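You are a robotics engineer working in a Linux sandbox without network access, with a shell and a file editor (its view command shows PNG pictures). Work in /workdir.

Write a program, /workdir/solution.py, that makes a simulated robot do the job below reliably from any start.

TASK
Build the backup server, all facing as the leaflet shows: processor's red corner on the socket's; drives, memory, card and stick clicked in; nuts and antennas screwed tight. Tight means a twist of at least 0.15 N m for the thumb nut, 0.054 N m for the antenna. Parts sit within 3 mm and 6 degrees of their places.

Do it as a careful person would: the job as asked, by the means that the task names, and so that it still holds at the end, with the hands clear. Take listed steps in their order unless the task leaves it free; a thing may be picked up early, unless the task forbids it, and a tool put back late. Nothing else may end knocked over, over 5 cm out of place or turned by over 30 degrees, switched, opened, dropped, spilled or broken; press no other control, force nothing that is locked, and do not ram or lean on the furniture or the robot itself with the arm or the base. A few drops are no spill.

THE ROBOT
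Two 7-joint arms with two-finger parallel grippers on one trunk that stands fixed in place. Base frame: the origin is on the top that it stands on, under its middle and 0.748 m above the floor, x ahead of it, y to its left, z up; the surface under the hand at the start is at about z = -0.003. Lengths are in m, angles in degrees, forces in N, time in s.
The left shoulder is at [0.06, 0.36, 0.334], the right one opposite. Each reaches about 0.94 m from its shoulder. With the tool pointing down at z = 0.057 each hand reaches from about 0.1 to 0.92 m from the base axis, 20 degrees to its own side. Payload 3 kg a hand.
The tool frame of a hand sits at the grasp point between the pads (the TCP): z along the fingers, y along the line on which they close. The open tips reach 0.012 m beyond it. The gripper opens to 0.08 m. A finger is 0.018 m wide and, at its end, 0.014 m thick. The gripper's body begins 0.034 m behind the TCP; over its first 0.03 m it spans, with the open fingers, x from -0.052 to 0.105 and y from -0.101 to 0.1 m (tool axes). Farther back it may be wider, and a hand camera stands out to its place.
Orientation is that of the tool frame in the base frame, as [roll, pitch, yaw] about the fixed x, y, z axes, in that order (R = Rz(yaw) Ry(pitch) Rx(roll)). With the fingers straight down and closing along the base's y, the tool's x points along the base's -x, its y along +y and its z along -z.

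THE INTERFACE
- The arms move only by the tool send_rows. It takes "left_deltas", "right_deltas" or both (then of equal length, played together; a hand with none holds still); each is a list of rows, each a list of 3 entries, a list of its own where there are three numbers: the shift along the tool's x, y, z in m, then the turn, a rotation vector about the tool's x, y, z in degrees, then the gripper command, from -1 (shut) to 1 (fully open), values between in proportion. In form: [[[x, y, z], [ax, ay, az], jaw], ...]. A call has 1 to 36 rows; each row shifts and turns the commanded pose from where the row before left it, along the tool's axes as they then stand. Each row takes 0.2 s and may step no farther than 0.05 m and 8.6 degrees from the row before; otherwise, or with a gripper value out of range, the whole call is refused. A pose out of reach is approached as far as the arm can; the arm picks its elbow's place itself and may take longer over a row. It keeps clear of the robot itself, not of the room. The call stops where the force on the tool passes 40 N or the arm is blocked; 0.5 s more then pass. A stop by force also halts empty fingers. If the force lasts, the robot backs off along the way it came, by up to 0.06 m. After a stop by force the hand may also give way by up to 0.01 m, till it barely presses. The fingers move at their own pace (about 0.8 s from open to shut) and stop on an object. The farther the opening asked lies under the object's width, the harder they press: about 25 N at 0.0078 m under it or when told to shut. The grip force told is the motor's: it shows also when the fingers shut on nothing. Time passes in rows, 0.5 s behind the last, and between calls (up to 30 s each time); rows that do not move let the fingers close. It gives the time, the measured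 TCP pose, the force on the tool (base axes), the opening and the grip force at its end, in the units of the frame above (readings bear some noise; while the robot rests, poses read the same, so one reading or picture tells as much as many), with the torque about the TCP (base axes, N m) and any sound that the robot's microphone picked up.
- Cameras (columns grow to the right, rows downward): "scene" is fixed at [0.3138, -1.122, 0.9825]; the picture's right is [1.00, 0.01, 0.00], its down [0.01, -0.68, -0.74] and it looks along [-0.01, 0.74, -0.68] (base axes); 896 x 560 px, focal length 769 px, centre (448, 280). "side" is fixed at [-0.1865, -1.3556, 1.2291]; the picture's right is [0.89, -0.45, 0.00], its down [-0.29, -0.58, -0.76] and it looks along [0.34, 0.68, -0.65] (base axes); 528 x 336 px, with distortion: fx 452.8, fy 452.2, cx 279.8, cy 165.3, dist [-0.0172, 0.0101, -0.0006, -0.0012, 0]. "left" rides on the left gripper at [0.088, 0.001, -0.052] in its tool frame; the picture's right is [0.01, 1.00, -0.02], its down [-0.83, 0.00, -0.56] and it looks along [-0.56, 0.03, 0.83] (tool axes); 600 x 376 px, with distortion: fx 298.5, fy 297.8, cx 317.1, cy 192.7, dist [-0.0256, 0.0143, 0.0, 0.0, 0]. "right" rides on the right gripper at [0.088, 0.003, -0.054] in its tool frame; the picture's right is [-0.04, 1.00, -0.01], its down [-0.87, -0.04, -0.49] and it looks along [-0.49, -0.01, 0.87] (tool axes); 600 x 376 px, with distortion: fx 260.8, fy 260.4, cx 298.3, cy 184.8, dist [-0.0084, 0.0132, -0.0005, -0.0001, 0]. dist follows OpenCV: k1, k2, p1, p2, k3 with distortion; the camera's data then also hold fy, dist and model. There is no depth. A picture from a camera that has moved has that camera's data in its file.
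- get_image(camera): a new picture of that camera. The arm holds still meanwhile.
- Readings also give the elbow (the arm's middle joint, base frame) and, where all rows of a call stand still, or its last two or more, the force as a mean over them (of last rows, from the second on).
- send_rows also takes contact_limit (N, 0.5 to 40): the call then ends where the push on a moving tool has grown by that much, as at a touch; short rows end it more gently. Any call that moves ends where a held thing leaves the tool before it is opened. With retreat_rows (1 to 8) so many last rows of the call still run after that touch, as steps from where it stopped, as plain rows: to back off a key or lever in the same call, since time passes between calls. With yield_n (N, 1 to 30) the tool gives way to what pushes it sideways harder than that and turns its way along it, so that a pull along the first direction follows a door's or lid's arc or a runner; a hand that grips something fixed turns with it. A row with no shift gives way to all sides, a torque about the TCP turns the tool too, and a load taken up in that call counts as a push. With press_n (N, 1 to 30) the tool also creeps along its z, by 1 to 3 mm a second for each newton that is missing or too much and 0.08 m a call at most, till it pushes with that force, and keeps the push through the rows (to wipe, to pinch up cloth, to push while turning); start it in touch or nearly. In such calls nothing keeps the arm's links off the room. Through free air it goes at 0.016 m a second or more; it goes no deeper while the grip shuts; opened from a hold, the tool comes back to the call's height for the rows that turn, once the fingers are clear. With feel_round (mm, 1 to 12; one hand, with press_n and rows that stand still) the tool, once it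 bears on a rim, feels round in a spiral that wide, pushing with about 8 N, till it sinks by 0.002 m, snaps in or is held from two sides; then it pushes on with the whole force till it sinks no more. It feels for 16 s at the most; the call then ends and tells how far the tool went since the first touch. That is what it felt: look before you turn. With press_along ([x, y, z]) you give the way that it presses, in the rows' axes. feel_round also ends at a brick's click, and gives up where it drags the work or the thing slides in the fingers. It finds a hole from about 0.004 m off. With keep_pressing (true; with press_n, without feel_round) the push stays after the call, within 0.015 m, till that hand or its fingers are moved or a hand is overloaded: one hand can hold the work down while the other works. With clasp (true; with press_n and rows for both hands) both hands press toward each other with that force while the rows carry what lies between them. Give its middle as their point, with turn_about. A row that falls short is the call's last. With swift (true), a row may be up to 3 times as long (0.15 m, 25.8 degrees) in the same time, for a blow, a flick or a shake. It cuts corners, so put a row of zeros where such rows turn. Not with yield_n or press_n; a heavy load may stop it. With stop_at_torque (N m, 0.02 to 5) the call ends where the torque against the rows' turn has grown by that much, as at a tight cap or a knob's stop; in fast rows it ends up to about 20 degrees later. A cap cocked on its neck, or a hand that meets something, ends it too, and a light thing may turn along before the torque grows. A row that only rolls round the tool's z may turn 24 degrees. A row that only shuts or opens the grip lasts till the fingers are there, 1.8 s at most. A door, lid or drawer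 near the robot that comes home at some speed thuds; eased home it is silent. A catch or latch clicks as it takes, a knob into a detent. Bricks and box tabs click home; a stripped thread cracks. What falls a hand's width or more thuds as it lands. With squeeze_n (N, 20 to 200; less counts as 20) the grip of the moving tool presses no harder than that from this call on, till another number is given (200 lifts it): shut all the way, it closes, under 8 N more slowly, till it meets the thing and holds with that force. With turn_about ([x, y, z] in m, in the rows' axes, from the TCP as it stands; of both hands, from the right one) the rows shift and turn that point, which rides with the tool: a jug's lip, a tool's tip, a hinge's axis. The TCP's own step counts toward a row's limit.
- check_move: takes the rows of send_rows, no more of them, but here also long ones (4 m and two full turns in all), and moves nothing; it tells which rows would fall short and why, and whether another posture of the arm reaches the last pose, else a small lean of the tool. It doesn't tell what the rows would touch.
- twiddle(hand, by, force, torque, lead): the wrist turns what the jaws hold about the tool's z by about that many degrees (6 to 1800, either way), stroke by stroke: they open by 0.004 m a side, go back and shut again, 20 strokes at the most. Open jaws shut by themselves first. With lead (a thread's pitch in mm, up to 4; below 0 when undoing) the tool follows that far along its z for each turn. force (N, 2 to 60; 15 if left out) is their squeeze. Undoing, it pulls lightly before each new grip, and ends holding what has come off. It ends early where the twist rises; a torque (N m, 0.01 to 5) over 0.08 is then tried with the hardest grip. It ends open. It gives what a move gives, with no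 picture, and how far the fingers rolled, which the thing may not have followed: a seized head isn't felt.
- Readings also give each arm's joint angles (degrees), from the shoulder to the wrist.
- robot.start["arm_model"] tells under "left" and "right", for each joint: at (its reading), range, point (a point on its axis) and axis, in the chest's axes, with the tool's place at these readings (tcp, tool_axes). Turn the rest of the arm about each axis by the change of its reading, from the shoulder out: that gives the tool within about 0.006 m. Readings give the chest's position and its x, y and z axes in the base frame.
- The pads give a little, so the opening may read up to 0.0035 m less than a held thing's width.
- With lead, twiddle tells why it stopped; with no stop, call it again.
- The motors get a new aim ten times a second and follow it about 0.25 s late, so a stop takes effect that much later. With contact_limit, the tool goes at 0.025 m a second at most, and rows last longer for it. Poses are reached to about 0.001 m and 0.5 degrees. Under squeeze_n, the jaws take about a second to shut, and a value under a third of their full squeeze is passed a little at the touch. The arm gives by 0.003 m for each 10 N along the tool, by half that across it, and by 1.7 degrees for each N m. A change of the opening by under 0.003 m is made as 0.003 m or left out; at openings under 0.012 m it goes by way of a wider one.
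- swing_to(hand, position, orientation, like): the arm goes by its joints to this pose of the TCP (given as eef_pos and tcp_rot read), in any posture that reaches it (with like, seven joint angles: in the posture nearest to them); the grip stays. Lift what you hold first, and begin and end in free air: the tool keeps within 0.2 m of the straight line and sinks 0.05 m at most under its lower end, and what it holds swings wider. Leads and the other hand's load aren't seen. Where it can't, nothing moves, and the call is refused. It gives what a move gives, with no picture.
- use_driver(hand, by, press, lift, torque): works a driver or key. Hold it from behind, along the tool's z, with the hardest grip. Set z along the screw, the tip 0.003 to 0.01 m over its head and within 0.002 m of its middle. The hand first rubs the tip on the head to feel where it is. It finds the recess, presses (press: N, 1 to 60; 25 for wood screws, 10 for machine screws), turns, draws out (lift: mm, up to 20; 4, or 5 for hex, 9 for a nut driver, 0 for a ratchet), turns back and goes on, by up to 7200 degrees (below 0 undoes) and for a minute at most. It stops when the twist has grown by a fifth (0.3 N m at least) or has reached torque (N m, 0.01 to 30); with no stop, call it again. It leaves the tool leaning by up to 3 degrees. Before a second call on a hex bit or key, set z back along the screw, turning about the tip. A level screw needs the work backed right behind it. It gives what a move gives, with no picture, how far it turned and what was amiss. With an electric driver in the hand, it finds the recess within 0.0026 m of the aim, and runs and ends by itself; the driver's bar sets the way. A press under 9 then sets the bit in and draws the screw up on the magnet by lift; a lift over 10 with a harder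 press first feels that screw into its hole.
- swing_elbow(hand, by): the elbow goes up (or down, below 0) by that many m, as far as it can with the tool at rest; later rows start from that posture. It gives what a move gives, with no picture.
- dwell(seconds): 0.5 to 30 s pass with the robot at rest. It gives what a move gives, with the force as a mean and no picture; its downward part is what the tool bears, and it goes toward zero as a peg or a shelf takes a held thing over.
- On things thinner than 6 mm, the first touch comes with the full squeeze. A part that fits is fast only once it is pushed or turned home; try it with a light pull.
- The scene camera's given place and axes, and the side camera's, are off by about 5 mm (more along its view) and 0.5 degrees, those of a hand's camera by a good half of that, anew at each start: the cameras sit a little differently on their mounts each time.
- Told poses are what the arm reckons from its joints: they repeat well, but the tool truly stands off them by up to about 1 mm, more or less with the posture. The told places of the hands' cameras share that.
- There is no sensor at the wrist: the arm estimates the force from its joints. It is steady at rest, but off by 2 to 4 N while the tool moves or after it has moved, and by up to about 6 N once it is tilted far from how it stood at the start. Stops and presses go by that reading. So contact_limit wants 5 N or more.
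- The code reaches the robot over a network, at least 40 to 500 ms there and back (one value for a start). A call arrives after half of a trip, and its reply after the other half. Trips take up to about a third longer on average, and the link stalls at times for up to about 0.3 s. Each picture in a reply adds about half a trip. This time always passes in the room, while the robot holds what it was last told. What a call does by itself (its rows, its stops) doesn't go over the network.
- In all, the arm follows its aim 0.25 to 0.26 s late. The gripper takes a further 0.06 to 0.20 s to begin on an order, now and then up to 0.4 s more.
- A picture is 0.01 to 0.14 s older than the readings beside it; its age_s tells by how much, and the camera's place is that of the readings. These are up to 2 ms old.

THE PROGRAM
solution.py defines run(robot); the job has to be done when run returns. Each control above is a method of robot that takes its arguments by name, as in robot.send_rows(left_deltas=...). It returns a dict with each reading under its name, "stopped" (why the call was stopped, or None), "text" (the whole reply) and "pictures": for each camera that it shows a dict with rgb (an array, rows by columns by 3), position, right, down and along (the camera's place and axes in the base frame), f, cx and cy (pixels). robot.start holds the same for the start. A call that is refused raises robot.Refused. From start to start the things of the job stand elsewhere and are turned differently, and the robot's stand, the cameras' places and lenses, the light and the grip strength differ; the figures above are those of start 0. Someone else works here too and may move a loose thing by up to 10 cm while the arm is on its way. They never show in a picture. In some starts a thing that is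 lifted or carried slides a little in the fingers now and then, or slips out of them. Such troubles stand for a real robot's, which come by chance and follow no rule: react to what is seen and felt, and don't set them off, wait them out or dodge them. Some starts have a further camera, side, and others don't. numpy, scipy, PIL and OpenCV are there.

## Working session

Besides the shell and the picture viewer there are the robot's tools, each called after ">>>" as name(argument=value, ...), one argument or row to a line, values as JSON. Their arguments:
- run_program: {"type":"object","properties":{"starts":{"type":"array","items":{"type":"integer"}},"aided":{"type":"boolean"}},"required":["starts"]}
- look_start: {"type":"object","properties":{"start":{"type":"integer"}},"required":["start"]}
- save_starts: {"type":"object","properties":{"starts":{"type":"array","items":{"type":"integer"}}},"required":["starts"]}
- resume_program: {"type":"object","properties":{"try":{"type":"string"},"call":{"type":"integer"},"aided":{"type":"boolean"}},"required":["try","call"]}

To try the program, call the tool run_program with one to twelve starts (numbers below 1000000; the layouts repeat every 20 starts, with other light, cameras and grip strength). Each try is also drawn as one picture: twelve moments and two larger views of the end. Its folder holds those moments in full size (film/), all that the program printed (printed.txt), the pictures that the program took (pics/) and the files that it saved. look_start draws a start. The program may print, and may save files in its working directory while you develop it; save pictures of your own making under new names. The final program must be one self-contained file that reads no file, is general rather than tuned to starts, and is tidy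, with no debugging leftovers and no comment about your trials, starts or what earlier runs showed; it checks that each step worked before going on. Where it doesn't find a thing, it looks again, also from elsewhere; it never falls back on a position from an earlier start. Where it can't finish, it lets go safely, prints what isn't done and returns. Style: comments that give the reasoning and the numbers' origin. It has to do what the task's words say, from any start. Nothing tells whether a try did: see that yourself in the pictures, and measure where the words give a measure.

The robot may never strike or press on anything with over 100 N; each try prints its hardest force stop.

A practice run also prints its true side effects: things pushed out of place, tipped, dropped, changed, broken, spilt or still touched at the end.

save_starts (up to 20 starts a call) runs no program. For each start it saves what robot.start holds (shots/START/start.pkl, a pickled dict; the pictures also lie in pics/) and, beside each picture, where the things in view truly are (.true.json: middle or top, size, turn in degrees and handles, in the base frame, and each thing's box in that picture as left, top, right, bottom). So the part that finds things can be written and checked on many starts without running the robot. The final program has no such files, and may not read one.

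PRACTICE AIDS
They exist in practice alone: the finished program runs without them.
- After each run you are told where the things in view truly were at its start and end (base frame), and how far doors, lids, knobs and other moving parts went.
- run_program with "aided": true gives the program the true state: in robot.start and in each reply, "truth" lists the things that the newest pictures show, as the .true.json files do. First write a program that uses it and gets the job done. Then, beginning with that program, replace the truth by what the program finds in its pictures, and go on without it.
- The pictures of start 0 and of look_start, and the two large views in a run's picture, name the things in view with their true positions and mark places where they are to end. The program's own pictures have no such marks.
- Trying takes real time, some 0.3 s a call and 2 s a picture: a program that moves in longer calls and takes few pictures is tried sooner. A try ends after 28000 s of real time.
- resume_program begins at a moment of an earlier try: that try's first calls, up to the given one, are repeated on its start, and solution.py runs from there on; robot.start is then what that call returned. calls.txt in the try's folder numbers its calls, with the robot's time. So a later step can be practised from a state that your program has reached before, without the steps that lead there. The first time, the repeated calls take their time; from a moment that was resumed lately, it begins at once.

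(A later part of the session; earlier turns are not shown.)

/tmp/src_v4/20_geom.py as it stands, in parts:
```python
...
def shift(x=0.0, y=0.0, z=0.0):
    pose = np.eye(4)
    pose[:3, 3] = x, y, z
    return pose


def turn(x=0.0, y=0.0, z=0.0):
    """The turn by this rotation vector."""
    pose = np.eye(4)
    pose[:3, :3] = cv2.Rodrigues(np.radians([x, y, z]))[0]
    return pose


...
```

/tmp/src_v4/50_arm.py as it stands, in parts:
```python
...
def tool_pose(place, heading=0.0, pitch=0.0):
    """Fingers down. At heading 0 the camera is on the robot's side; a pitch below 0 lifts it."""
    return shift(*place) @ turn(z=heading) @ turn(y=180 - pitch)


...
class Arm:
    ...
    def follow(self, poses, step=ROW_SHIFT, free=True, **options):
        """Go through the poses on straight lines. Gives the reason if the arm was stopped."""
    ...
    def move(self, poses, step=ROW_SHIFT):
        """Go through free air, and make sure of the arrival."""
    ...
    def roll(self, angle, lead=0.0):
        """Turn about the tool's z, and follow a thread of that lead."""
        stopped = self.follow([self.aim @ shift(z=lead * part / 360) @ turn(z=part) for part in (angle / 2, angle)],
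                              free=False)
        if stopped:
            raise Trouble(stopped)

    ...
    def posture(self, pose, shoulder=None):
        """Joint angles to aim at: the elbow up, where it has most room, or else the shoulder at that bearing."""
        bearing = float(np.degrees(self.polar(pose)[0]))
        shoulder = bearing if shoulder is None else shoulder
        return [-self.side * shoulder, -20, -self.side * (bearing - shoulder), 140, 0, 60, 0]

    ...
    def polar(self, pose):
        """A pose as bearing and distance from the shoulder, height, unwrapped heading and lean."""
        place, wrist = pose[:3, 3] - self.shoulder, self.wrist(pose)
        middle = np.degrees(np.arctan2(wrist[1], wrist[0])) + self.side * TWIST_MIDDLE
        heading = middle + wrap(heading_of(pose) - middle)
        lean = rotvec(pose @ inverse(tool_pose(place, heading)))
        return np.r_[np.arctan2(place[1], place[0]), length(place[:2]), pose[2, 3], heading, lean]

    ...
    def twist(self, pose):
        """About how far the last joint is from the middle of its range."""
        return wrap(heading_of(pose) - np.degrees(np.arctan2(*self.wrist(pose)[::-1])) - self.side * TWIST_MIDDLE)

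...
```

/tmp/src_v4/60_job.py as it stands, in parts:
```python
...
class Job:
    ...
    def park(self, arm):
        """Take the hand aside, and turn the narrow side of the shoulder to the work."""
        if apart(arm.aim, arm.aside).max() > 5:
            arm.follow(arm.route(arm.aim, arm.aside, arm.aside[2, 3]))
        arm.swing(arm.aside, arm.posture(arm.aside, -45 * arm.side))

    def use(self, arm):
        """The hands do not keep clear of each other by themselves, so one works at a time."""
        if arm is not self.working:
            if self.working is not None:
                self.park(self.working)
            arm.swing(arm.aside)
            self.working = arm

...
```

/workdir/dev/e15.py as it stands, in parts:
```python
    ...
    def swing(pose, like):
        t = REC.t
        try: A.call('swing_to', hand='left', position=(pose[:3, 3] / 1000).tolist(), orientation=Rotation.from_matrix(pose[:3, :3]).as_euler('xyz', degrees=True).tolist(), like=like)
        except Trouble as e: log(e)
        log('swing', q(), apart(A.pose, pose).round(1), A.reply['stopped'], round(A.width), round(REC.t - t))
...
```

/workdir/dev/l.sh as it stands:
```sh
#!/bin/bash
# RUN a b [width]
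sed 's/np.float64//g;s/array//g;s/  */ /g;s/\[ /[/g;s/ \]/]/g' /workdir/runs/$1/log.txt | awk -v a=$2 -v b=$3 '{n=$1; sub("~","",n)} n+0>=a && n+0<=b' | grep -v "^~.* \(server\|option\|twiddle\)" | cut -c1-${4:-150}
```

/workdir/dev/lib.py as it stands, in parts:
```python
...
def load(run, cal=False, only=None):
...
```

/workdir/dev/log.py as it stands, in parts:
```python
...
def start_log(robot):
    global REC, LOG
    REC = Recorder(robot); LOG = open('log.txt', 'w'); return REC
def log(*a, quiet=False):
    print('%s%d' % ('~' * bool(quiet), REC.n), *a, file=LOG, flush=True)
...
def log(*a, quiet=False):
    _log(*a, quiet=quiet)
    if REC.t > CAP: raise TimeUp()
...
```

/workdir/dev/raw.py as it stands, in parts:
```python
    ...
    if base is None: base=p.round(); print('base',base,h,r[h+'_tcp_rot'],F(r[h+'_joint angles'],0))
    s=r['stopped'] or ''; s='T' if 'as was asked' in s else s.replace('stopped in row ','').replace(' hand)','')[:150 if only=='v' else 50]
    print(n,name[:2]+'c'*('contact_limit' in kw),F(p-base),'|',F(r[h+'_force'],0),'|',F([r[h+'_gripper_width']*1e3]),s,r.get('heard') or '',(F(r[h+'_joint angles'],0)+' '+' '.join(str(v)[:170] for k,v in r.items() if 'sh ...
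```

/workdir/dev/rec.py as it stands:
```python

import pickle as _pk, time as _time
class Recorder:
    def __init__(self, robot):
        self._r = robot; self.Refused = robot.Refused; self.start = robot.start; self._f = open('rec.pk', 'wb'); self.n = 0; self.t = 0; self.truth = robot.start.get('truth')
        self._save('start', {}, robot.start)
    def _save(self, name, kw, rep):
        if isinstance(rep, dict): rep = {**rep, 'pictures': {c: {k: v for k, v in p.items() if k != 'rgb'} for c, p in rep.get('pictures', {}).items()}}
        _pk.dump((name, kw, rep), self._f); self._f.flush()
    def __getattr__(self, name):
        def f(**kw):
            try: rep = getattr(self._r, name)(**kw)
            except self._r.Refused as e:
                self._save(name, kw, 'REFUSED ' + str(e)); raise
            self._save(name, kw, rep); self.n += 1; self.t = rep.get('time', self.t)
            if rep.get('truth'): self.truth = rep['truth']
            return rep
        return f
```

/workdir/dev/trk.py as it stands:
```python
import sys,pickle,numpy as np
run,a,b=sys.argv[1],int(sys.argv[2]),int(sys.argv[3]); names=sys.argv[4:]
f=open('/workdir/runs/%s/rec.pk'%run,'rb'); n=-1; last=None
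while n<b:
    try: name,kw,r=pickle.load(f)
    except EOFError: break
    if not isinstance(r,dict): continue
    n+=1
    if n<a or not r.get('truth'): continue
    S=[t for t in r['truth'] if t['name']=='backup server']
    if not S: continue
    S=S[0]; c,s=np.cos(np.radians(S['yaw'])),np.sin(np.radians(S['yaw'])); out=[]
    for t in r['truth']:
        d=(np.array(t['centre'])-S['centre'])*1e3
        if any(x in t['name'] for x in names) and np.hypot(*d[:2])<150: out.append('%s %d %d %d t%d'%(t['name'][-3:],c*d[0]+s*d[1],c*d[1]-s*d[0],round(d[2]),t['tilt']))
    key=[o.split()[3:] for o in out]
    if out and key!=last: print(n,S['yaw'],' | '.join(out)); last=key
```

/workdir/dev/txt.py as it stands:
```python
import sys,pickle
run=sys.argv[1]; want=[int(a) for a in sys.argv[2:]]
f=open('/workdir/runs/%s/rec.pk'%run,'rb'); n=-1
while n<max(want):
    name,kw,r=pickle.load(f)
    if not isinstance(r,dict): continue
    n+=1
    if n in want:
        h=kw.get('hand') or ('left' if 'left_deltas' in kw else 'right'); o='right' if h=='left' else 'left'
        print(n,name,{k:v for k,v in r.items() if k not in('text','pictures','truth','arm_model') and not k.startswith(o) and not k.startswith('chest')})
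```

```bash
cd /workdir && bash dev/l.sh 027_start76 380 760 170 | grep -v "^~" | sed 's/; the commanded pose is now the measured one//;s/stopped in //' | head -24 | cut -c1-150; cat dev/raw.py | head -30
```

```text
383 pushed 4 ((4.6), -1) ((4.6), 3) ((4.6), 6) [0.8 3.1] [0.1 -0.1 4.6 0. -0.1 -0.2] 
440 run down [0.7 2.4 -0.3] 
442 == thumb nut [501. 171. 6.] 879s
465 pushed 3 ((4.5), 0) ((4.5), 4) ((4.5), 8) [0.3 3.4] [-0.1 -0.2 4.5 0. 0.1 -0.2] 
497 STOP row 8 (left hand): the force on the tool passed its limit at 71 N (the readings are from after the None [149. -44. 75.]
497 TROUBLE row 8 (left hand): the force on the tool passed its limit at 71 N (th
506 server 2 [-1.1 1.2 -0.2 0. 0. -0.6] 0.62
506 seated [-0.2 -0.1 2.2] 0.5 0.64 true [-0. -1.6 2.8] y0 t0
506 == thumb nut [150. -44. 66.] 1002s
524 pushed 4 ((2.4), -4) ((2.2), 8) ((1.9), 17) [-4.7 -6.6] [0.7 -0.3 1.9 0.1 0. 0.3] 
556 run down [1.8 -2.1 -0.8] 
560 STOP the force on the tool passed its limit at 46 N (the readings are from after the stop); the commanded pose is n None [149. -46. 72.]
560 twiddle [2.5 0.2 -0.9] the force on the tool passed its limit a 
560 TROUBLE the force on the tool passed its limit at 46 N (the readings are from after the 
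569 server 2 [-0.3 -1.7 -0.3 -0. -0. 0.8] 0.51
569 == thumb nut [148. -47. 64.] 1141s
583 run down [0.3 -0.1 -0.9] 
587 STOP the force on the tool passed its limit at 80 N (the readings are from after the stop); the commanded pose is n None [149. -52. 72.]
587 twiddle [5.7 -0.6 -1.4] the force on the tool passed its limit a 31.0
587 TROUBLE the force on the tool passed its limit at 80 N (the readings are from after the 
596 server 2 [-0.1 -2.8 -0. -0. -0. 1.4] 0.49
596 == thumb nut [147. -52. 64.] 1186s
608 run down [0.5 -0.1 -0.1] 
612 STOP the force on the tool passed its limit at 87 N (the readings are from after the stop); the commanded pose is n None [148. -57. 72.]
import sys,pickle,numpy as np
run,a,b=sys.argv[1],int(sys.argv[2]),int(sys.argv[3]); only=sys.argv[4] if len(sys.argv)>4 else ''
f=open('/workdir/runs/%s/rec.pk'%run,'rb'); n=-1; base=None
F=lambda v,d=1:' '.join(('%.'+str(d)+'f')%x for x in v)
while n<b:
    name,kw,r=pickle.load(f)
    if not isinstance(r,dict):
        if n>=a: print(r[:150])
        continue
    n+=1
    if n<a or 'time' not in r or name in('get_image','check_move'): continue
    h=kw.get('hand') or ('left' if 'left_deltas' in kw else 'right'); p=np.array(r[h+'_eef_pos'])*1e3
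    if only=='c' and 'contact_limit' not in kw: continue
    if base is None: base=p.round(); print('base',base,h,r[h+'_tcp_rot'],F(r[h+'_joint angles'],0))
    s=r['stopped'] or ''; s='T' if 'as was asked' in s else s.replace('stopped in row ','').replace(' hand)','')[:150 if only=='v' else 50]
    print(n,name[:2]+'c'*('contact_limit' in kw),F(p-base),'|',F(r[h+'_force'],0),'|',F([r[h+'_gripper_width']*1e3]),s,r.get('heard') or '',(F(r[h+'_joint angles'],0)+' '+' '.join(str(v)[:170] for k,v in r.items() if 'short' in k)) if only=='v' else '')
```

```bash
cd /workdir; ls runs/027_start76 runs/027_start76/film
```

```text
runs/027_start76:
cal.pk
calls.txt
film
film.png
log.txt
pics
printed.txt
rec.pk
solution.py

runs/027_start76/film:
00_0s.png
01_53s.png
02_106s.png
03_222s.png
04_343s.png
05_551s.png
06_808s.png
07_998s.png
08_1228s.png
09_1599s.png
10_1976s.png
11_2419s.png
```

```bash
cd /workdir && python3 dev/raw.py 027_start76 486 497 v | cut -c1-200; python3 dev/raw.py 027_start76 584 587 v | cut -c1-200;  python3 dev/raw.py 027_start76 609 612 v | cut -c1-200
```

```text
base [151. -46.  76.] left [179.7, -0.1, 147.7] 51 12 23 152 -16 18 57
486 se -0.2 -0.1 0.1 | 1 4 1 | 19.1   51 12 23 152 -16 18 57 
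487 se -2.0 1.6 -0.4 | -2 5 -2 | 19.1   15 22 54 150 -47 24 -101 
488 se -2.0 1.6 -0.4 | 2 1 -1 | 29.3   15 22 54 150 -47 24 -102 
489 se 0.1 0.0 -0.3 | 1 -0 -0 | 29.3   52 12 22 152 -17 17 57 
490 se 0.0 -0.1 -0.3 | 0 -0 0 | 29.3   52 12 23 152 -17 17 57 
491 se 0.1 0.1 -0.3 | 1 1 0 | 19.1   51 12 23 152 -17 17 57 
492 se -1.9 1.8 -0.9 | -3 5 2 | 19.1   15 22 54 150 -47 24 -102 
493 se -1.9 1.8 -0.9 | 2 0 1 | 28.9   16 22 54 150 -47 24 -102 
494 se -0.6 -0.2 -0.4 | 1 2 1 | 28.9   52 12 22 152 -16 17 57 
495 se -0.2 -0.1 -0.5 | 0 2 1 | 28.9   52 12 22 152 -16 17 57 
496 se -0.1 0.1 -0.5 | 0 3 0 | 19.1   52 12 22 152 -16 17 57 
497 se -2.1 2.1 -0.7 | 0 -1 -3 | 19.1 8 (left: the force on the tool passed its limit at 71 N (the readings are from after the stop); the commanded pose is now the measured one  16 21 53 150 -46 24 -9
base [148. -47.  72.] right [-180.0, -0.1, -71.8] -46 -5 127 168 23 10 -50
584 se -0.3 0.2 0.5 | -1 -2 2 | 28.9   -46 -5 127 168 23 10 -50 
585 se -0.2 -0.7 0.9 | -2 -3 1 | 28.9   -60 -3 139 168 13 9 -144 
586 se -0.1 -0.5 0.9 | -2 -2 1 | 28.9   -60 -3 139 168 13 9 -144 
587 tw 0.7 -5.2 0.1 | -3 -2 -5 | 19.1 the force on the tool passed its limit at 80 N (the readings are from after the stop); the commanded pose is now the measured one  -53 -4 132 169 16 10 -114 
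base [147. -52.  74.] right [-179.8, -0.1, -70.6] -51 -3 130 169 14 9 -45
609 se 0.4 -0.5 -0.5 | -1 -2 2 | 29.3   -51 -3 130 169 14 9 -45 
610 se 0.3 -0.5 -0.9 | -0 -1 0 | 29.3   -61 -3 138 169 12 9 -144 
611 se 0.4 -0.6 -1.2 | -0 -2 0 | 29.3   -61 -3 138 169 12 9 -143 
612 tw 1.2 -4.6 -2.3 | -2 -0 -2 | 19.1 the force on the tool passed its limit at 87 N (the readings are from after the stop); the commanded pose is now the measured one  -56 -3 134 170 14 9 -124 
```

```bash
cd /workdir && python3 -c "
from PIL import Image
ims=[Image.open('runs/027_start76/film/'+n) for n in ('06_808s.png','07_998s.png','08_1228s.png','09_1599s.png')]
print(ims[0].size)
w,h=ims[0].size
s=Image.new('RGB',(2*w,2*h))
for i,m in enumerate(ims): s.paste(m,((i%2)*w,(i//2)*h))
s.thumbnail((1400,1400)); s.save('v/a.png')"; python3 dev/txt.py 027_start76 487 497 | cut -c1-1500
```

```text
(640, 400)
487 send_rows {'stopped': None, 'time': 965.8, 'left_eef_pos': [0.149, -0.0444, 0.0756], 'left_tcp_rot': [-179.7, -0.2, -32.8], 'left_force': [-2.2, 4.9, -2.0], 'left_ft_torque': [-0.27, 0.09, 0.02], 'left_gripper_width': 0.0191, 'left_grasp_force': 29.1, 'left_joint angles': [15.1, 21.6, 53.8, 149.7, -47.1, 24.4, -101.4], 'left_elbow': [0.198, 0.2543, 0.61], "left joints allow a turn about the tool's z of": [120.0, -250.0]}
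497 send_rows {'stopped': 'stopped in row 8 (left hand): the force on the tool passed its limit at 71 N (the readings are from after the stop); the commanded pose is now the measured one', 'time': 985.8, 'left_eef_pos': [0.1489, -0.0439, 0.0753], 'left_tcp_rot': [-179.8, -0.2, -29.2], 'left_force': [0.0, -1.2, -3.2], 'left_ft_torque': [-0.1, 0.46, 0.06], 'left_gripper_width': 0.0191, 'left_grasp_force': 29.1, 'left_joint angles': [16.2, 20.9, 52.8, 150.0, -46.0, 23.7, -98.6], 'left_elbow': [0.1948, 0.2521, 0.6109], "left joints allow a turn about the tool's z of": [120.0, -280.0], 'stops so far': '1, the hardest at 71 N', 'stopped in row 8 (left hand)': 'the force on the tool passed its limit at 71 N (the readings are from after the stop); the commanded pose is now the measured one'}
```

View /workdir/v/a.png

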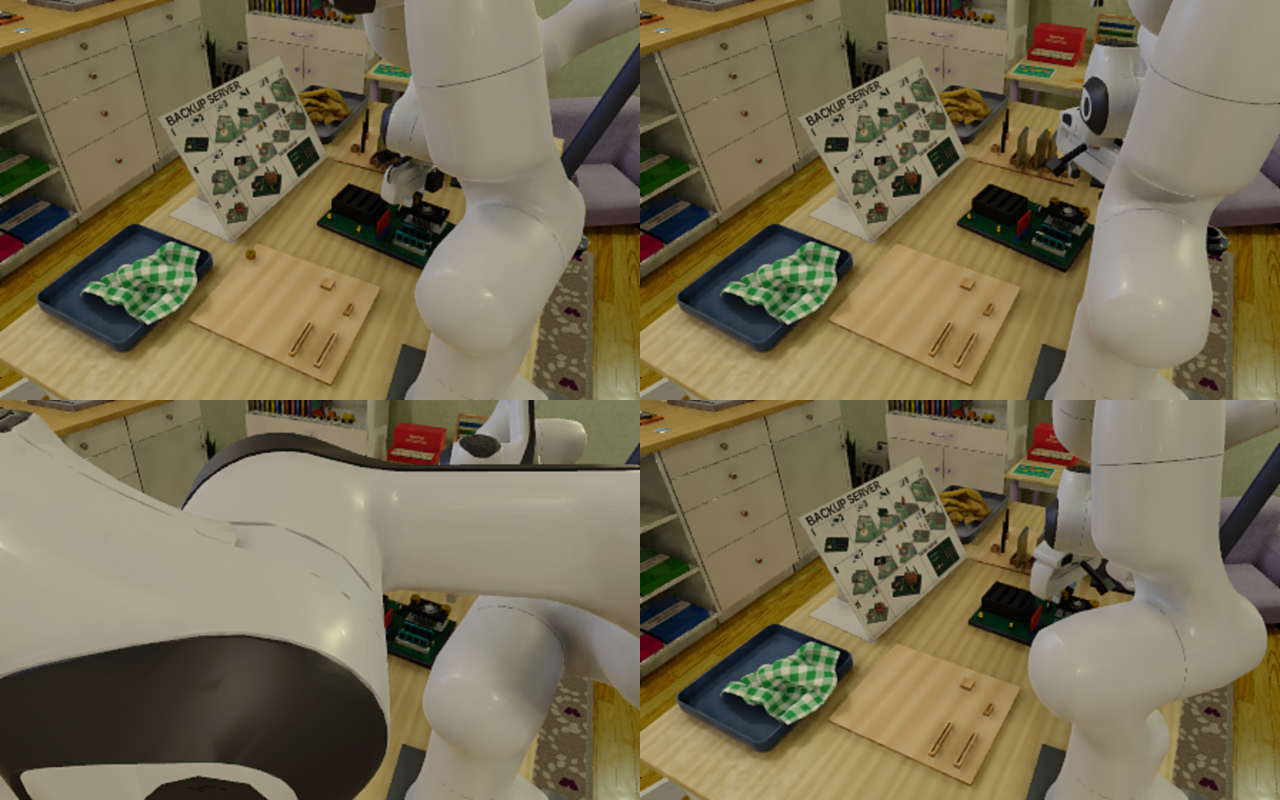

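```bash
cd /workdir && cat dev/build.sh; cat dev/e15.py | head -30; cat > dev/e16.py <<'E'
def run(robot):
    robot = start_log(robot)
    job = Job(robot)
    for arm in job.arms: arm.follow([shift(z=max(340 - arm.aim[2, 3], 0)) @ arm.aim])
    for arm in sorted(job.arms, key=lambda arm: -arm.side * arm.aim[1, 3]): job.park(arm)
    F=lambda v,d=0:' '.join(('%.'+str(d)+'f')%x for x in v)
    for arm in job.arms:
        job.use(arm)
        p=tool_pose((150,-45,130),0)
        p=p@turn(z=arm.twist(p)-90)
        bearing=float(np.degrees(arm.polar(p)[0]))
        for off in (0,40,-40):
            try:
                arm.swing(shift(z=100)@p, arm.posture(p,bearing+off)); arm.move([p],10)
                log(arm.name,off,'start',F(arm.joints),F((arm.pose-p)[:3,3],1))
                for k in range(2):
                    arm.roll(180); a=F((arm.pose-p)[:3,3],1),F(arm.joints)
                    arm.roll(-180); log('  whole',*a,'| back',F((arm.pose-p)[:3,3],1),F(arm.joints))
                out=[]
                for k in range(8):
                    arm.follow([arm.aim@turn(z=22.5)],free=False); out.append(F((arm.pose-p)[:2,3],1))
                log('  steps',' / '.join(out),F(arm.joints))
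                arm.roll(-180)
                arm.follow([arm.aim@turn(z=7.5*k) for k in range(1,25)],free=False); log('  slow',F((arm.pose-p)[:3,3],1),F(arm.joints))
                arm.roll(-180)
                arm.follow([shift(z=100)@p],10)
            except Trouble as t: log(t)
E
bash dev/build.sh rec.py log.py e16.py
```

```text
#!/bin/bash
cd /workdir/dev; cat ../src/*.py "$@" > ../solution.py; python3 -m py_compile ../solution.py

import re
def run(robot):
    robot = start_log(robot)
    A = Arm(robot, 'left'); A.opening = 0; base = A.aim
    def q(): return np.round(A.reply['left_joint angles']).astype(int)
    def ck(tag, poses):
        poses = [p for a, b in zip([A.aim] + poses, poses) for p in line(a, b, 15)]
        r = robot.check_move(left_deltas=A.rows(poses, A.aim)[0])
        log(tag, len(poses), re.sub(r'(\d+)(, \d+)+, (\d+)', r'\1..\3', str(r.get('left hand would fall short')))[:210])
    out = np.r_[unit(A.wrist(base)), 0]
    def lean(p, a): return nudged(p, np.r_[0, 0, 0, a * np.cross(UP, out)], p[:3, 3])
    log(q())
    ck('up', [shift(z=100) @ base])
    for a in (10, 25): ck('lean%d' % a, [lean(shift(z=20) @ base, a), lean(shift(z=180) @ base, a)])
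    ck('out', [shift(*out * 50 + UP * 50) @ base, shift(*out * 50 + UP * 180) @ base])
    for a in (-60, 60): ck('roll%d' % a, [base @ turn(z=a), shift(z=100) @ base @ turn(z=a)])
    pose = lean(shift(z=80) @ base, 10); t = REC.t
    def swing(pose, like):
        t = REC.t
        try: A.call('swing_to', hand='left', position=(pose[:3, 3] / 1000).tolist(), orientation=Rotation.from_matrix(pose[:3, :3]).as_euler('xyz', degrees=True).tolist(), like=like)
        except Trouble as e: log(e)
        log('swing', q(), apart(A.pose, pose).round(1), A.reply['stopped'], round(A.width), round(REC.t - t))
    swing(pose, q().tolist())
    A.follow([lean(shift(z=200) @ base, 15)]); log(q(), A.pose[:3, 3].round())
    swing(A.aim, [44, -20, 0, 140, 0, 60, 0])
    for h in (-135, -90, -45, 0, 45, 90, 135):
        res = []
        for r in (270, 290, 305, 320, 340, 360):
            p = tool_pose(np.r_[A.shoulder[:2] + out[:2] * r, 20], -44 - 45 + h); hi = A.eased(shift(z=180) @ p)
```

>>> run_program(
  starts=[76],
  aided=true,
)

```text
start 76: the program ran to its end; ended at 286 s after 120 calls; force stops 0; side effects: none; picture: runs/028_start76/film.png
truly, at the start (base frame, m): backup server middle [0.268, -0.037, 0.03], turned -12.0 degrees; coin cell middle [0.286, 0.222, 0.009], turned -173.0 degrees; processor middle [0.325, 0.184, 0.01], turned -5.0 degrees; heat sink middle [0.398, 0.307, 0.012], turned -95.0 degrees; cooling fan middle [0.484, 0.3, 0.005], turned -95.0 degrees; hard drive middle [0.224, -0.301, 0.047], turned -5.0 degrees; hard drive middle [0.272, -0.304, 0.047], turned -5.0 degrees; hard drive middle [0.301, -0.299, 0.047], turned -7.0 degrees; hard drive middle [0.352, -0.293, 0.047], turned -2.0 degrees; memory module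 middle [0.258, 0.333, 0.014], turned 72.0 degrees; memory module middle [0.343, 0.312, 0.014], turned 82.0 degrees; network card middle [0.217, -0.42, 0.022], turned 175.0 degrees; boot stick middle [0.304, -0.421, 0.024], turned 90.0 degrees; thumb nut middle [0.39, 0.147, 0.007], turned -104.0 degrees; antenna middle [0.415, -0.33, 0.047], turned -77.0 degrees; thumb nut middle [0.501, 0.171, 0.007], turned 66.0 degrees
truly, at the end (base frame, m): backup server middle [0.268, -0.037, 0.03], turned -12.0 degrees; processor middle [0.325, 0.184, 0.01], turned -5.0 degrees; heat sink middle [0.398, 0.307, 0.012], turned -95.0 degrees; cooling fan middle [0.484, 0.3, 0.005], turned -95.0 degrees; hard drive middle [0.224, -0.301, 0.047], turned -5.0 degrees; hard drive middle [0.272, -0.304, 0.047], turned -5.0 degrees; hard drive middle [0.301, -0.299, 0.047], turned -7.0 degrees; hard drive middle [0.352, -0.293, 0.047], turned -2.0 degrees; memory module middle [0.258, 0.333, 0.014], turned 72.0 degrees; network card middle [0.217, -0.42, 0.022], turned 175.0 degrees; boot stick middle [0.304, -0.421, 0.024], turned 90.0 degrees; thumb nut middle [0.39, 0.147, 0.007], turned -104.0 degrees; antenna middle [0.415, -0.33, 0.047], turned -77.0 degrees; thumb nut middle [0.501, 0.171, 0.007], turned 66.0 degrees; antenna middle [0.431, -0.413, 0.047], turned 175.0 degrees; drive board middle [0.329, -0.367, 0.005], turned -95.0 degrees
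```

```bash
cd /workdir && cat runs/028_start76/log.txt | cut -c1-170
```

```text
11 left 0 start 41 1 36 154 -1 25 46 0.0 -0.1 0.1
13   whole -0.2 -0.3 0.1 36 1 41 154 -1 25 -134 | back 0.1 0.6 -0.5 40 1 37 154 -2 25 47
15   whole 0.0 -0.3 -0.5 36 1 41 154 -1 25 -134 | back -0.1 0.7 0.1 40 1 37 154 -1 25 46
23   steps -0.3 0.5 / -0.1 0.5 / 0.0 0.4 / -0.2 0.5 / 0.0 0.3 / 0.2 0.3 / 0.2 0.0 / 0.2 0.0 36 1 41 154 -1 25 -134
25   slow -0.1 -0.1 0.0 36 1 42 154 -1 25 -134
29 left 40 start -18 -9 99 153 20 27 30 0.8 -0.6 0.5
31   whole 0.9 -0.1 -0.5 -36 -2 114 154 6 25 -140 | back 0.8 -0.6 -0.6 -19 -9 100 153 19 26 32
33   whole 0.0 -0.3 0.1 -37 -2 115 154 4 25 -139 | back 1.1 -0.6 -0.5 -20 -8 100 153 18 26 33
41   steps 1.2 -0.5 / 0.5 -0.8 / 0.7 -0.6 / 0.8 -0.5 / 0.9 -0.5 / 0.8 -0.4 / 0.9 -0.3 / 0.8 -0.3 -37 -3 116 154 5 26 -139
43   slow 0.7 -0.6 0.2 -36 -2 114 154 4 25 -138
47 left -40 start 83 1 -5 154 0 26 45 0.6 0.0 -0.1
49   whole 0.3 -0.2 0.0 74 1 3 154 0 25 -135 | back 0.6 -0.1 -0.2 72 1 5 154 0 25 45
51   whole 0.3 -0.5 -0.5 65 1 13 154 -0 25 -135 | back 1.1 -0.1 -0.3 64 1 13 154 -0 25 46
59   steps 0.8 -0.3 / 1.0 0.0 / 0.6 -0.2 / 0.2 -0.6 / -0.3 -0.8 / 0.1 -0.7 / -0.5 0.2 / 1.0 0.2 57 1 20 154 -0 25 -135
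61   slow 0.3 0.0 -0.5 52 1 25 154 -1 25 -134
68 right 0 start 145 -68 -88 162 -80 70 -84 -0.7 0.0 -0.4
70   whole -0.1 0.2 0.3 143 -53 -85 163 -73 56 93 | back -0.4 -0.2 0.0 144 -69 -88 162 -81 71 -84
72   whole -0.4 0.2 0.4 143 -53 -85 163 -73 56 93 | back -1.0 0.0 -0.6 145 -69 -88 162 -81 71 -84
80   steps -0.9 -0.1 / -0.8 0.0 / -0.5 0.1 / -0.3 0.0 / 0.1 -0.1 / -0.1 0.0 / -0.4 -0.3 / -0.5 -0.2 143 -53 -85 163 -73 56 94
82   slow -0.2 0.0 -0.1 143 -54 -85 163 -73 57 93
86 right 40 start 145 -69 -88 162 -81 71 -84 0.6 -0.1 -0.3
88   whole 0.5 -0.1 0.6 143 -52 -85 163 -72 56 93 | back 0.5 -0.1 -0.6 145 -69 -88 162 -81 71 -84
90   whole 0.8 -0.2 0.4 143 -52 -85 163 -72 56 93 | back 0.1 -0.1 0.2 144 -69 -87 162 -81 71 -84
98   steps 0.0 0.0 / 0.2 0.1 / 0.2 -0.1 / 0.4 0.0 / 0.3 -0.1 / 0.5 -0.1 / 0.0 -0.1 / -0.3 0.1 143 -53 -85 163 -73 56 93
100   slow 0.3 -0.1 -0.3 143 -53 -85 163 -73 56 94
104 right -40 start -42 34 101 165 -60 40 -94 -0.3 -0.2 0.1
106   whole 0.0 0.0 0.0 -67 15 134 168 -27 25 65 | back -0.3 -0.2 -0.4 -42 34 101 165 -60 40 -94
108   whole 0.1 -0.1 -0.1 -67 15 134 168 -27 25 64 | back -0.5 0.2 0.8 -42 34 102 165 -59 40 -95
116   steps -0.6 0.2 / -0.5 0.6 / -0.2 0.4 / -0.4 0.3 / -0.5 0.7 / -0.2 0.7 / 0.0 -0.2 / 0.3 0.2 -67 16 134 168 -27 25 64
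118   slow 0.1 0.4 0.1 -66 16 133 168 -28 25 64
```

```bash
cd /workdir && ls shots/16/pics | head; python3 -c "
from PIL import Image
import glob
ims=[Image.open(glob.glob('shots/%d/pics/*scene.png'%s)[0]).resize((672,420)) for s in (16,8)]
s=Image.new('RGB',(1344,420))
for i,m in enumerate(ims): s.paste(m,(i*672,0))
s.save('v/a.png')
import pickle
m=pickle.load(open('shots/16/start.pkl','rb'))['arm_model']
for h in m:
  if h in('left','right'): print(h,{k:v for k,v in m[h].items()})
"
```

```text
000_left.json
000_left.png
000_left.true.json
000_right.json
000_right.png
000_right.true.json
000_scene.json
000_scene.png
000_scene.true.json
000_side.json
left {'at': [10.94, -2.95, 4.44, 122.93, 0.26, 60.03, 15.26], 'range': [[-164.0, 164.0], [-99.0, 99.0], [-164.0, 164.0], [6.0, 174.0], [-164.0, 164.0], [-33.0, 179.0], [-209.0, 119.0]], 'point': [[0.06, 0.36, 0.0], [0.06, 0.36, 0.0], [0.044, 0.3631, 0.3156], [0.1235, 0.3412, 0.3198], [0.4841, 0.2426, 0.1994], [0.4841, 0.2426, 0.1994], [0.5689, 0.2195, 0.0923]], 'axis': [[0.0, 0.0, -1.0], [0.1897, 0.9818, 0.0], [0.0505, -0.0098, -0.9987], [0.265, 0.9642, 0.004], [-0.8357, 0.2276, 0.4998], [0.2628, 0.9648, 0.0], [0.0003, -0.0001, 1.0]], 'slides': [False, False, False, False, False, False, False], 'tcp': [0.5689, 0.2195, -0.0077], 'tool_axes': [[-1.0, -0.0003, 0.0003], [-0.0003, 1.0, 0.0001], [-0.0003, 0.0001, -1.0]]}
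right {'at': [7.08, 3.37, 4.77, 113.94, -0.32, 62.71, 11.99], 'range': [[-164.0, 164.0], [-99.0, 99.0], [-164.0, 164.0], [6.0, 174.0], [-164.0, 164.0], [-33.0, 179.0], [-209.0, 119.0]], 'point': [[0.06, -0.36, 0.0], [0.06, -0.36, 0.0], [0.0784, -0.3577, 0.3155], [0.159, -0.3408, 0.3107], [0.5299, -0.2625, 0.2078], [0.5299, -0.2625, 0.2078], [0.616, -0.2442, 0.1008]], 'axis': [[0.0, 0.0, 1.0], [-0.1233, 0.9924, 0.0], [0.0583, 0.0072, 0.9983], [-0.2053, 0.9787, 0.0049], [0.8692, 0.1846, -0.4586], [-0.2078, 0.9782, 0.0], [-0.0001, -0.0001, -1.0]], 'slides': [False, False, False, False, False, False, False], 'tcp': [0.616, -0.2442, 0.0008], 'tool_axes': [[-1.0, -0.0001, 0.0001], [-0.0001, 1.0, -0.0001], [-0.0001, -0.0001, -1.0]]}
```

View /workdir/v/a.png

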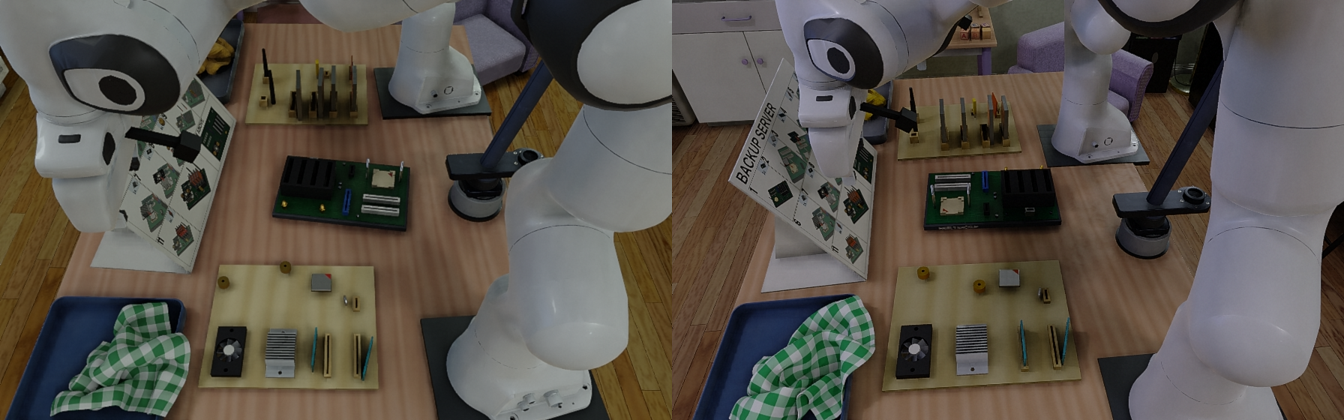

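```bash
cd /workdir && cat > dev/strokes.py <<'E'
import sys,pickle,numpy as np,glob
F=lambda v,d=0:' '.join(('%.'+str(d)+'f')%x for x in v)
for run in sys.argv[1:]:
    f=open(run+'/rec.pk','rb'); n=-1; prev=None; last=None
    while True:
        try: name,kw,r=pickle.load(f)
        except EOFError: break
        if not isinstance(r,dict): continue
        n+=1
        if 'time' not in r or name in('get_image','check_move'): continue
        h=kw.get('hand') or ('left' if 'left_deltas' in kw else 'right')
        rows=kw.get(h+'_deltas')
        if rows and rows[0][2]==-1 and abs(sum(x[1][2] for x in rows))>85 and all(x[0][0]==0 and x[1][0]==0 for x in rows):
            d=(np.array(r[h+'_eef_pos'])-prev[h+'_eef_pos'])*1e3; p=np.array(r[h+'_eef_pos'])*1e3
            key=(h,tuple((p[:2]/25).round()))
            if key!=last and last is not None or last is None: cnt=0
            cnt+=1; last=key
            if cnt==3: print(run[-2:],n,h[0],F(p),'yaw',F([prev[h+'_tcp_rot'][2],r[h+'_tcp_rot'][2]]),'|',F(prev[h+'_joint angles']),'>',F(r[h+'_joint angles'][4:]),'| d',F(d[:2],1))
        prev=r
E
python3 dev/strokes.py runs/027_*
```

```text
60 637 r 294 -142 88 yaw -2 178 | 27 -2 18 170 4 12 -138 > 6 12 41 | d -0.1 0.1
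60 779 l 220 -140 87 yaw 153 -27 | 59 22 13 132 -11 27 53 > -41 35 -107 | d 1.0 -0.3
60 915 r 380 -38 121 yaw 0 180 | -32 28 71 143 -47 37 -102 > -15 27 56 | d -0.1 0.0
60 993 r 462 -41 121 yaw -7 174 | 23 15 14 135 -8 30 -130 > 6 30 40 | d 0.1 0.0
65 372 l 382 20 74 yaw 178 -2 | 101 27 -48 140 45 29 13 > 14 21 -145 | d 0.1 -0.1
65 454 l 448 15 74 yaw -177 3 | 84 30 -39 131 37 31 19 > 6 25 -140 | d -0.3 0.0
65 581 r 296 -69 104 yaw 6 -174 | 16 1 34 161 -1 18 -134 > -2 18 47 | d 0.0 0.1
65 645 r 222 -64 103 yaw 16 -164 | 26 -5 38 167 11 17 -143 > 28 18 26 | d 0.3 -0.4
66 493 l 356 82 89 yaw -178 2 | -53 -36 107 149 64 38 1 > 29 21 -156 | d 0.1 0.1
66 580 l 422 48 89 yaw -176 4 | 7 18 30 141 -22 25 60 > -53 37 -98 | d 0.6 0.1
66 719 r 231 25 123 yaw 21 -159 | 9 5 55 152 -10 25 -128 > -6 25 49 | d -1.2 -0.5
66 787 r 158 62 122 yaw 32 -148 | -4 24 74 147 -45 34 -103 > -11 25 53 | d -0.5 -0.3
71 410 l 225 -107 79 yaw 154 -26 | 37 22 30 137 -26 26 63 > -57 39 -97 | d -1.0 0.5
71 497 l 164 -76 80 yaw 149 -31 | -36 -31 120 143 55 33 6 > 23 21 -152 | d -0.2 -0.3
71 658 r 336 -52 110 yaw 3 -177 | 7 6 40 154 -9 22 -129 > -4 21 48 | d -0.2 0.0
71 724 r 404 -87 111 yaw -6 173 | -15 12 50 149 -21 25 -120 > -8 24 51 | d 1.0 -0.2
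72 610 l 290 49 91 yaw 172 -9 | -38 -38 103 152 68 40 -1 > 28 20 -156 | d -0.6 0.3
72 705 l 220 25 96 yaw 161 -20 | 50 2 14 161 -2 17 47 > -3 17 -133 | d 0.7 -1.1
76 400 l 218 -62 76 yaw 156 -25 | 54 15 13 146 -11 20 53 > -40 25 -106 | d -0.2 0.3
76 477 l 149 -44 76 yaw 147 -33 | 50 12 24 152 -17 18 58 > -47 25 -101 | d -1.7 2.0
76 541 r 148 -46 73 yaw 29 -151 | -3 9 66 166 -40 13 -107 > -10 10 52 | d -0.4 -0.2
76 840 r 293 0 109 yaw 12 -168 | 2 11 51 150 -20 24 -121 > -8 23 50 | d 0.8 0.2
76 906 r 369 -10 109 yaw 4 -177 | -22 30 66 140 -49 38 -101 > -17 27 57 | d 0.4 0.0
79 641 l 279 -17 83 yaw 166 -15 | 134 34 -65 144 60 36 4 > 26 21 -154 | d 0.0 0.2
79 816 l 266 52 84 yaw 169 -12 | 31 5 24 161 -7 15 50 > -19 15 -122 | d 0.9 0.0
79 998 r 394 -76 116 yaw -5 175 | -28 16 64 148 -31 28 -113 > -10 25 52 | d -0.1 0.2
79 1069 r 410 -153 116 yaw -14 165 | -28 4 57 155 -10 23 -128 > -5 23 49 | d 0.4 -0.1
```

```bash
cd /workdir && python3 -c "
import pickle,numpy as np
for s,pts in((16,[(475,205),(447,162),(540,158)]),(8,[(1142-672,243),(1114-672,200),(1210-672,195)])):
  p=pickle.load(open('shots/%d/start.pkl'%s,'rb'))['pictures']['scene']
  for u,v in pts:
    u*=896/672;v*=896/672
    d=np.array(p['right'])*(u-p['cx'])/p['f']+np.array(p['down'])*(v-p['cy'])/p['f']+p['along'];o=np.array(p['position'])
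    print(s,(o-d*o[2]/d[2]).round(3),(o-d*o[1]/d[1]).round(3))
"; python3 dev/trk.py 027_start76 470 500 fan nut 2>&1 | cut -c1-170 | tail -12; ls runs/027_start76/pics | sed -n '95,125p' | tr '\n' ' '
```

```text
16 [0.007 0.009 0.   ] [ 0.003  0.    -0.011]
16 [ 0.04  -0.115 -0.   ] [0.084 0.    0.121]
16 [-0.166 -0.114  0.   ] [-0.093  0.     0.12 ]
8 [0.013 0.013 0.   ] [ 0.006  0.    -0.014]
8 [ 0.036 -0.123  0.   ] [0.086 0.    0.113]
8 [-0.187 -0.119  0.   ] [-0.104  0.     0.11 ]
470 -12.0 fan -78 -35 21 t0 | nut -44 -34 35 t0 | nut -114 -34 39 t0
477 -12.0 fan -78 -35 21 t0 | nut -44 -34 35 t0 | nut -114 -34 38 t0
487 -12.0 fan -78 -35 21 t0 | nut -44 -34 35 t0 | nut -114 -34 37 t0
1102_right.json 1102_right.png 1105_right.json 1105_right.png 1114_left.json 1114_left.png 1117_left.json 1117_left.png 1122_left.json 1122_left.png 1125_left.json 1125_left.png 112_left.json 112_left.png 1130_left.json 1130_left.png 1133_left.json 1133_left.png 1139_left.json 1139_left.png 1142_left.json 1142_left.png 1150_left.json 1150_left.png 1153_left.json 1153_left.png 1158_left.json 1158_left.png 1161_left.json 1161_left.png 1166_left.json 
```

```bash
cd /workdir && cat dev/lib.py | head -60; cat dev/sv.py
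```

```text
import glob, pickle, sys, time, os
os.environ['OPENBLAS_NUM_THREADS']='1'
for f in sorted(glob.glob('/workdir/src/*.py')): exec(compile(open(f).read(), f, 'exec'))
cv2.setNumThreads(1)
np.set_printoptions(precision=2, suppress=True, linewidth=200)
def records(run):
    f = open(run + '/rec.pk', 'rb'); out = []
    while True:
        try: out.append(pickle.load(f))
        except Exception: break
    files = [p for p in sorted(glob.glob(run + '/pics/*.png'), key=lambda p: int(p.split('/')[-1].split('_')[0])) if not p.split('/')[-1].startswith('000')]; k = 0
    for name, kw, rep in out:
        if isinstance(rep, dict):
            for c, p in rep['pictures'].items():
                if name == 'start': p['file'] = run + '/pics/000_%s.png' % c
                elif k < len(files): p['file'] = files[k]; assert c in files[k], (c, files[k]); k += 1
    return out
def load(run, cal=False, only=None):
    mounts = {'left': Mount(), 'right': Mount()}; views = []; truth = {}
    if cal:
        P, S, M = pickle.load(open(run + '/cal.pk', 'rb'))[:3]; load.server = Body(SERVER, P, S)
        for h in M: mounts[h].error = M[h]
    for n, (name, kw, rep) in enumerate(records(run)):
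        if not isinstance(rep, dict): continue
        if 'left_eef_pos' in rep: st = rep
        for t in rep.get('truth') or []:
            if 'centre' in t and not any(k[0] == t['name'] and length(np.subtract(k[1], t['centre'])) < .004 for k in truth): truth[t['name'], tuple(t['centre'])] = t
        for h, p in rep['pictures'].items():
            if h in mounts and 'file' in p and (only is None or n in only or len(mounts[h].readings) < 12):
                T = shift(*np.array(st[h + '_eef_pos']) * 1000); T[:3, :3] = Rotation.from_euler('xyz', st[h + '_tcp_rot'], degrees=True).as_matrix()
                v = View({**p, 'rgb': cv2.imread(p['file'])[:, :, ::-1]}, mounts[h], T, st[h + '_gripper_width'] * 1000); v.hand = h; v.file = p['file']; v.truth = rep.get('truth'); v.state = st; v.n = n; views.append(v)
    return [v for v in views if only is None or v.n in only], mounts, list(truth.values())
def survey_run(s): return [r for r in glob.glob('/workdir/runs/00[789]_start%d' % s)][0]
def draw(view, bodies, sc=2, crop=None, others=(), gamma=0.6):
    im = cv2.resize((255 * (view.rgb[:, :, ::-1] / 255) ** gamma).astype(np.uint8), None, fx=sc, fy=sc, interpolation=cv2.INTER_CUBIC)
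    for b in bodies:
        for u in view.pixels(b.world(b.shape.points[view.outline(b, [o for o in list(bodies) + list(others) if o is not b])])):
            cv2.circle(im, tuple(np.round(((u + 0.5) * sc - 0.5) * 16).astype(int).tolist()), 10, (255, 0, 255), -1, cv2.LINE_AA, 4)
    if crop: im = cv2.getRectSubPix(im, crop, tuple(np.clip(np.round(view.pixels(bodies[0].middle) * sc), 0, np.array(im.shape[1::-1]) - 1)))
    return np.ascontiguousarray(im[::-1, ::-1])
def sheet(name, ims, cols):
    ims = list(ims)
    while len(ims) % cols: ims.append(np.zeros_like(ims[0]))
    cv2.imwrite('/workdir/v/%s.png' % name, np.vstack([np.hstack(ims[i:i + cols]) for i in range(0, len(ims), cols)]))
def pmap(f, xs):
    import multiprocessing as mp
    with mp.Pool(2) as p: return p.map(f, xs, 1)
def true_parts(T, S):
    out = []
    for t in T:
        for k in LEAFLET_ORDER:
            if k.name == t['name'] and t['tilt'] < 20:
                out.append((k, Body(k.shape, shift(t['centre'][0] * 1e3, t['centre'][1] * 1e3, t['foot_top_z'][0] * 1e3) @ turn(z=t['yaw'] + k.yaw), S)))
    return out
def six(T): return np.r_[T[:3, 3], rotvec(T)].round(1)
def log(*a, quiet=False): print(*a)
def true_error(*a): return ''
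exec(open('/workdir/dev/lib.py').read())
run='/workdir/runs/'+sys.argv[1]; ns=[int(a) for a in sys.argv[2:]]
views,mounts,T=load(run,cal=True,only=ns); B=load.server; ims=[]
for v in views:
    t=[x for x in v.truth if x['name']=='backup server']; S=B
    if t: S=B.at(shift(*np.array(t[0]['centre'][:2])*1e3,B.pose[2,3])@turn(z=t[0]['yaw']))
    others=[b for k,b in true_parts(v.truth,B.scale)]
    S,sc=fit(S,[v],leeway(.5,.1,0,.3),others); print(v.n,six(S.pose),round(sc,2))
    ims.append(draw(v,[S],1,others=others))
sheet('a',ims,2)
```

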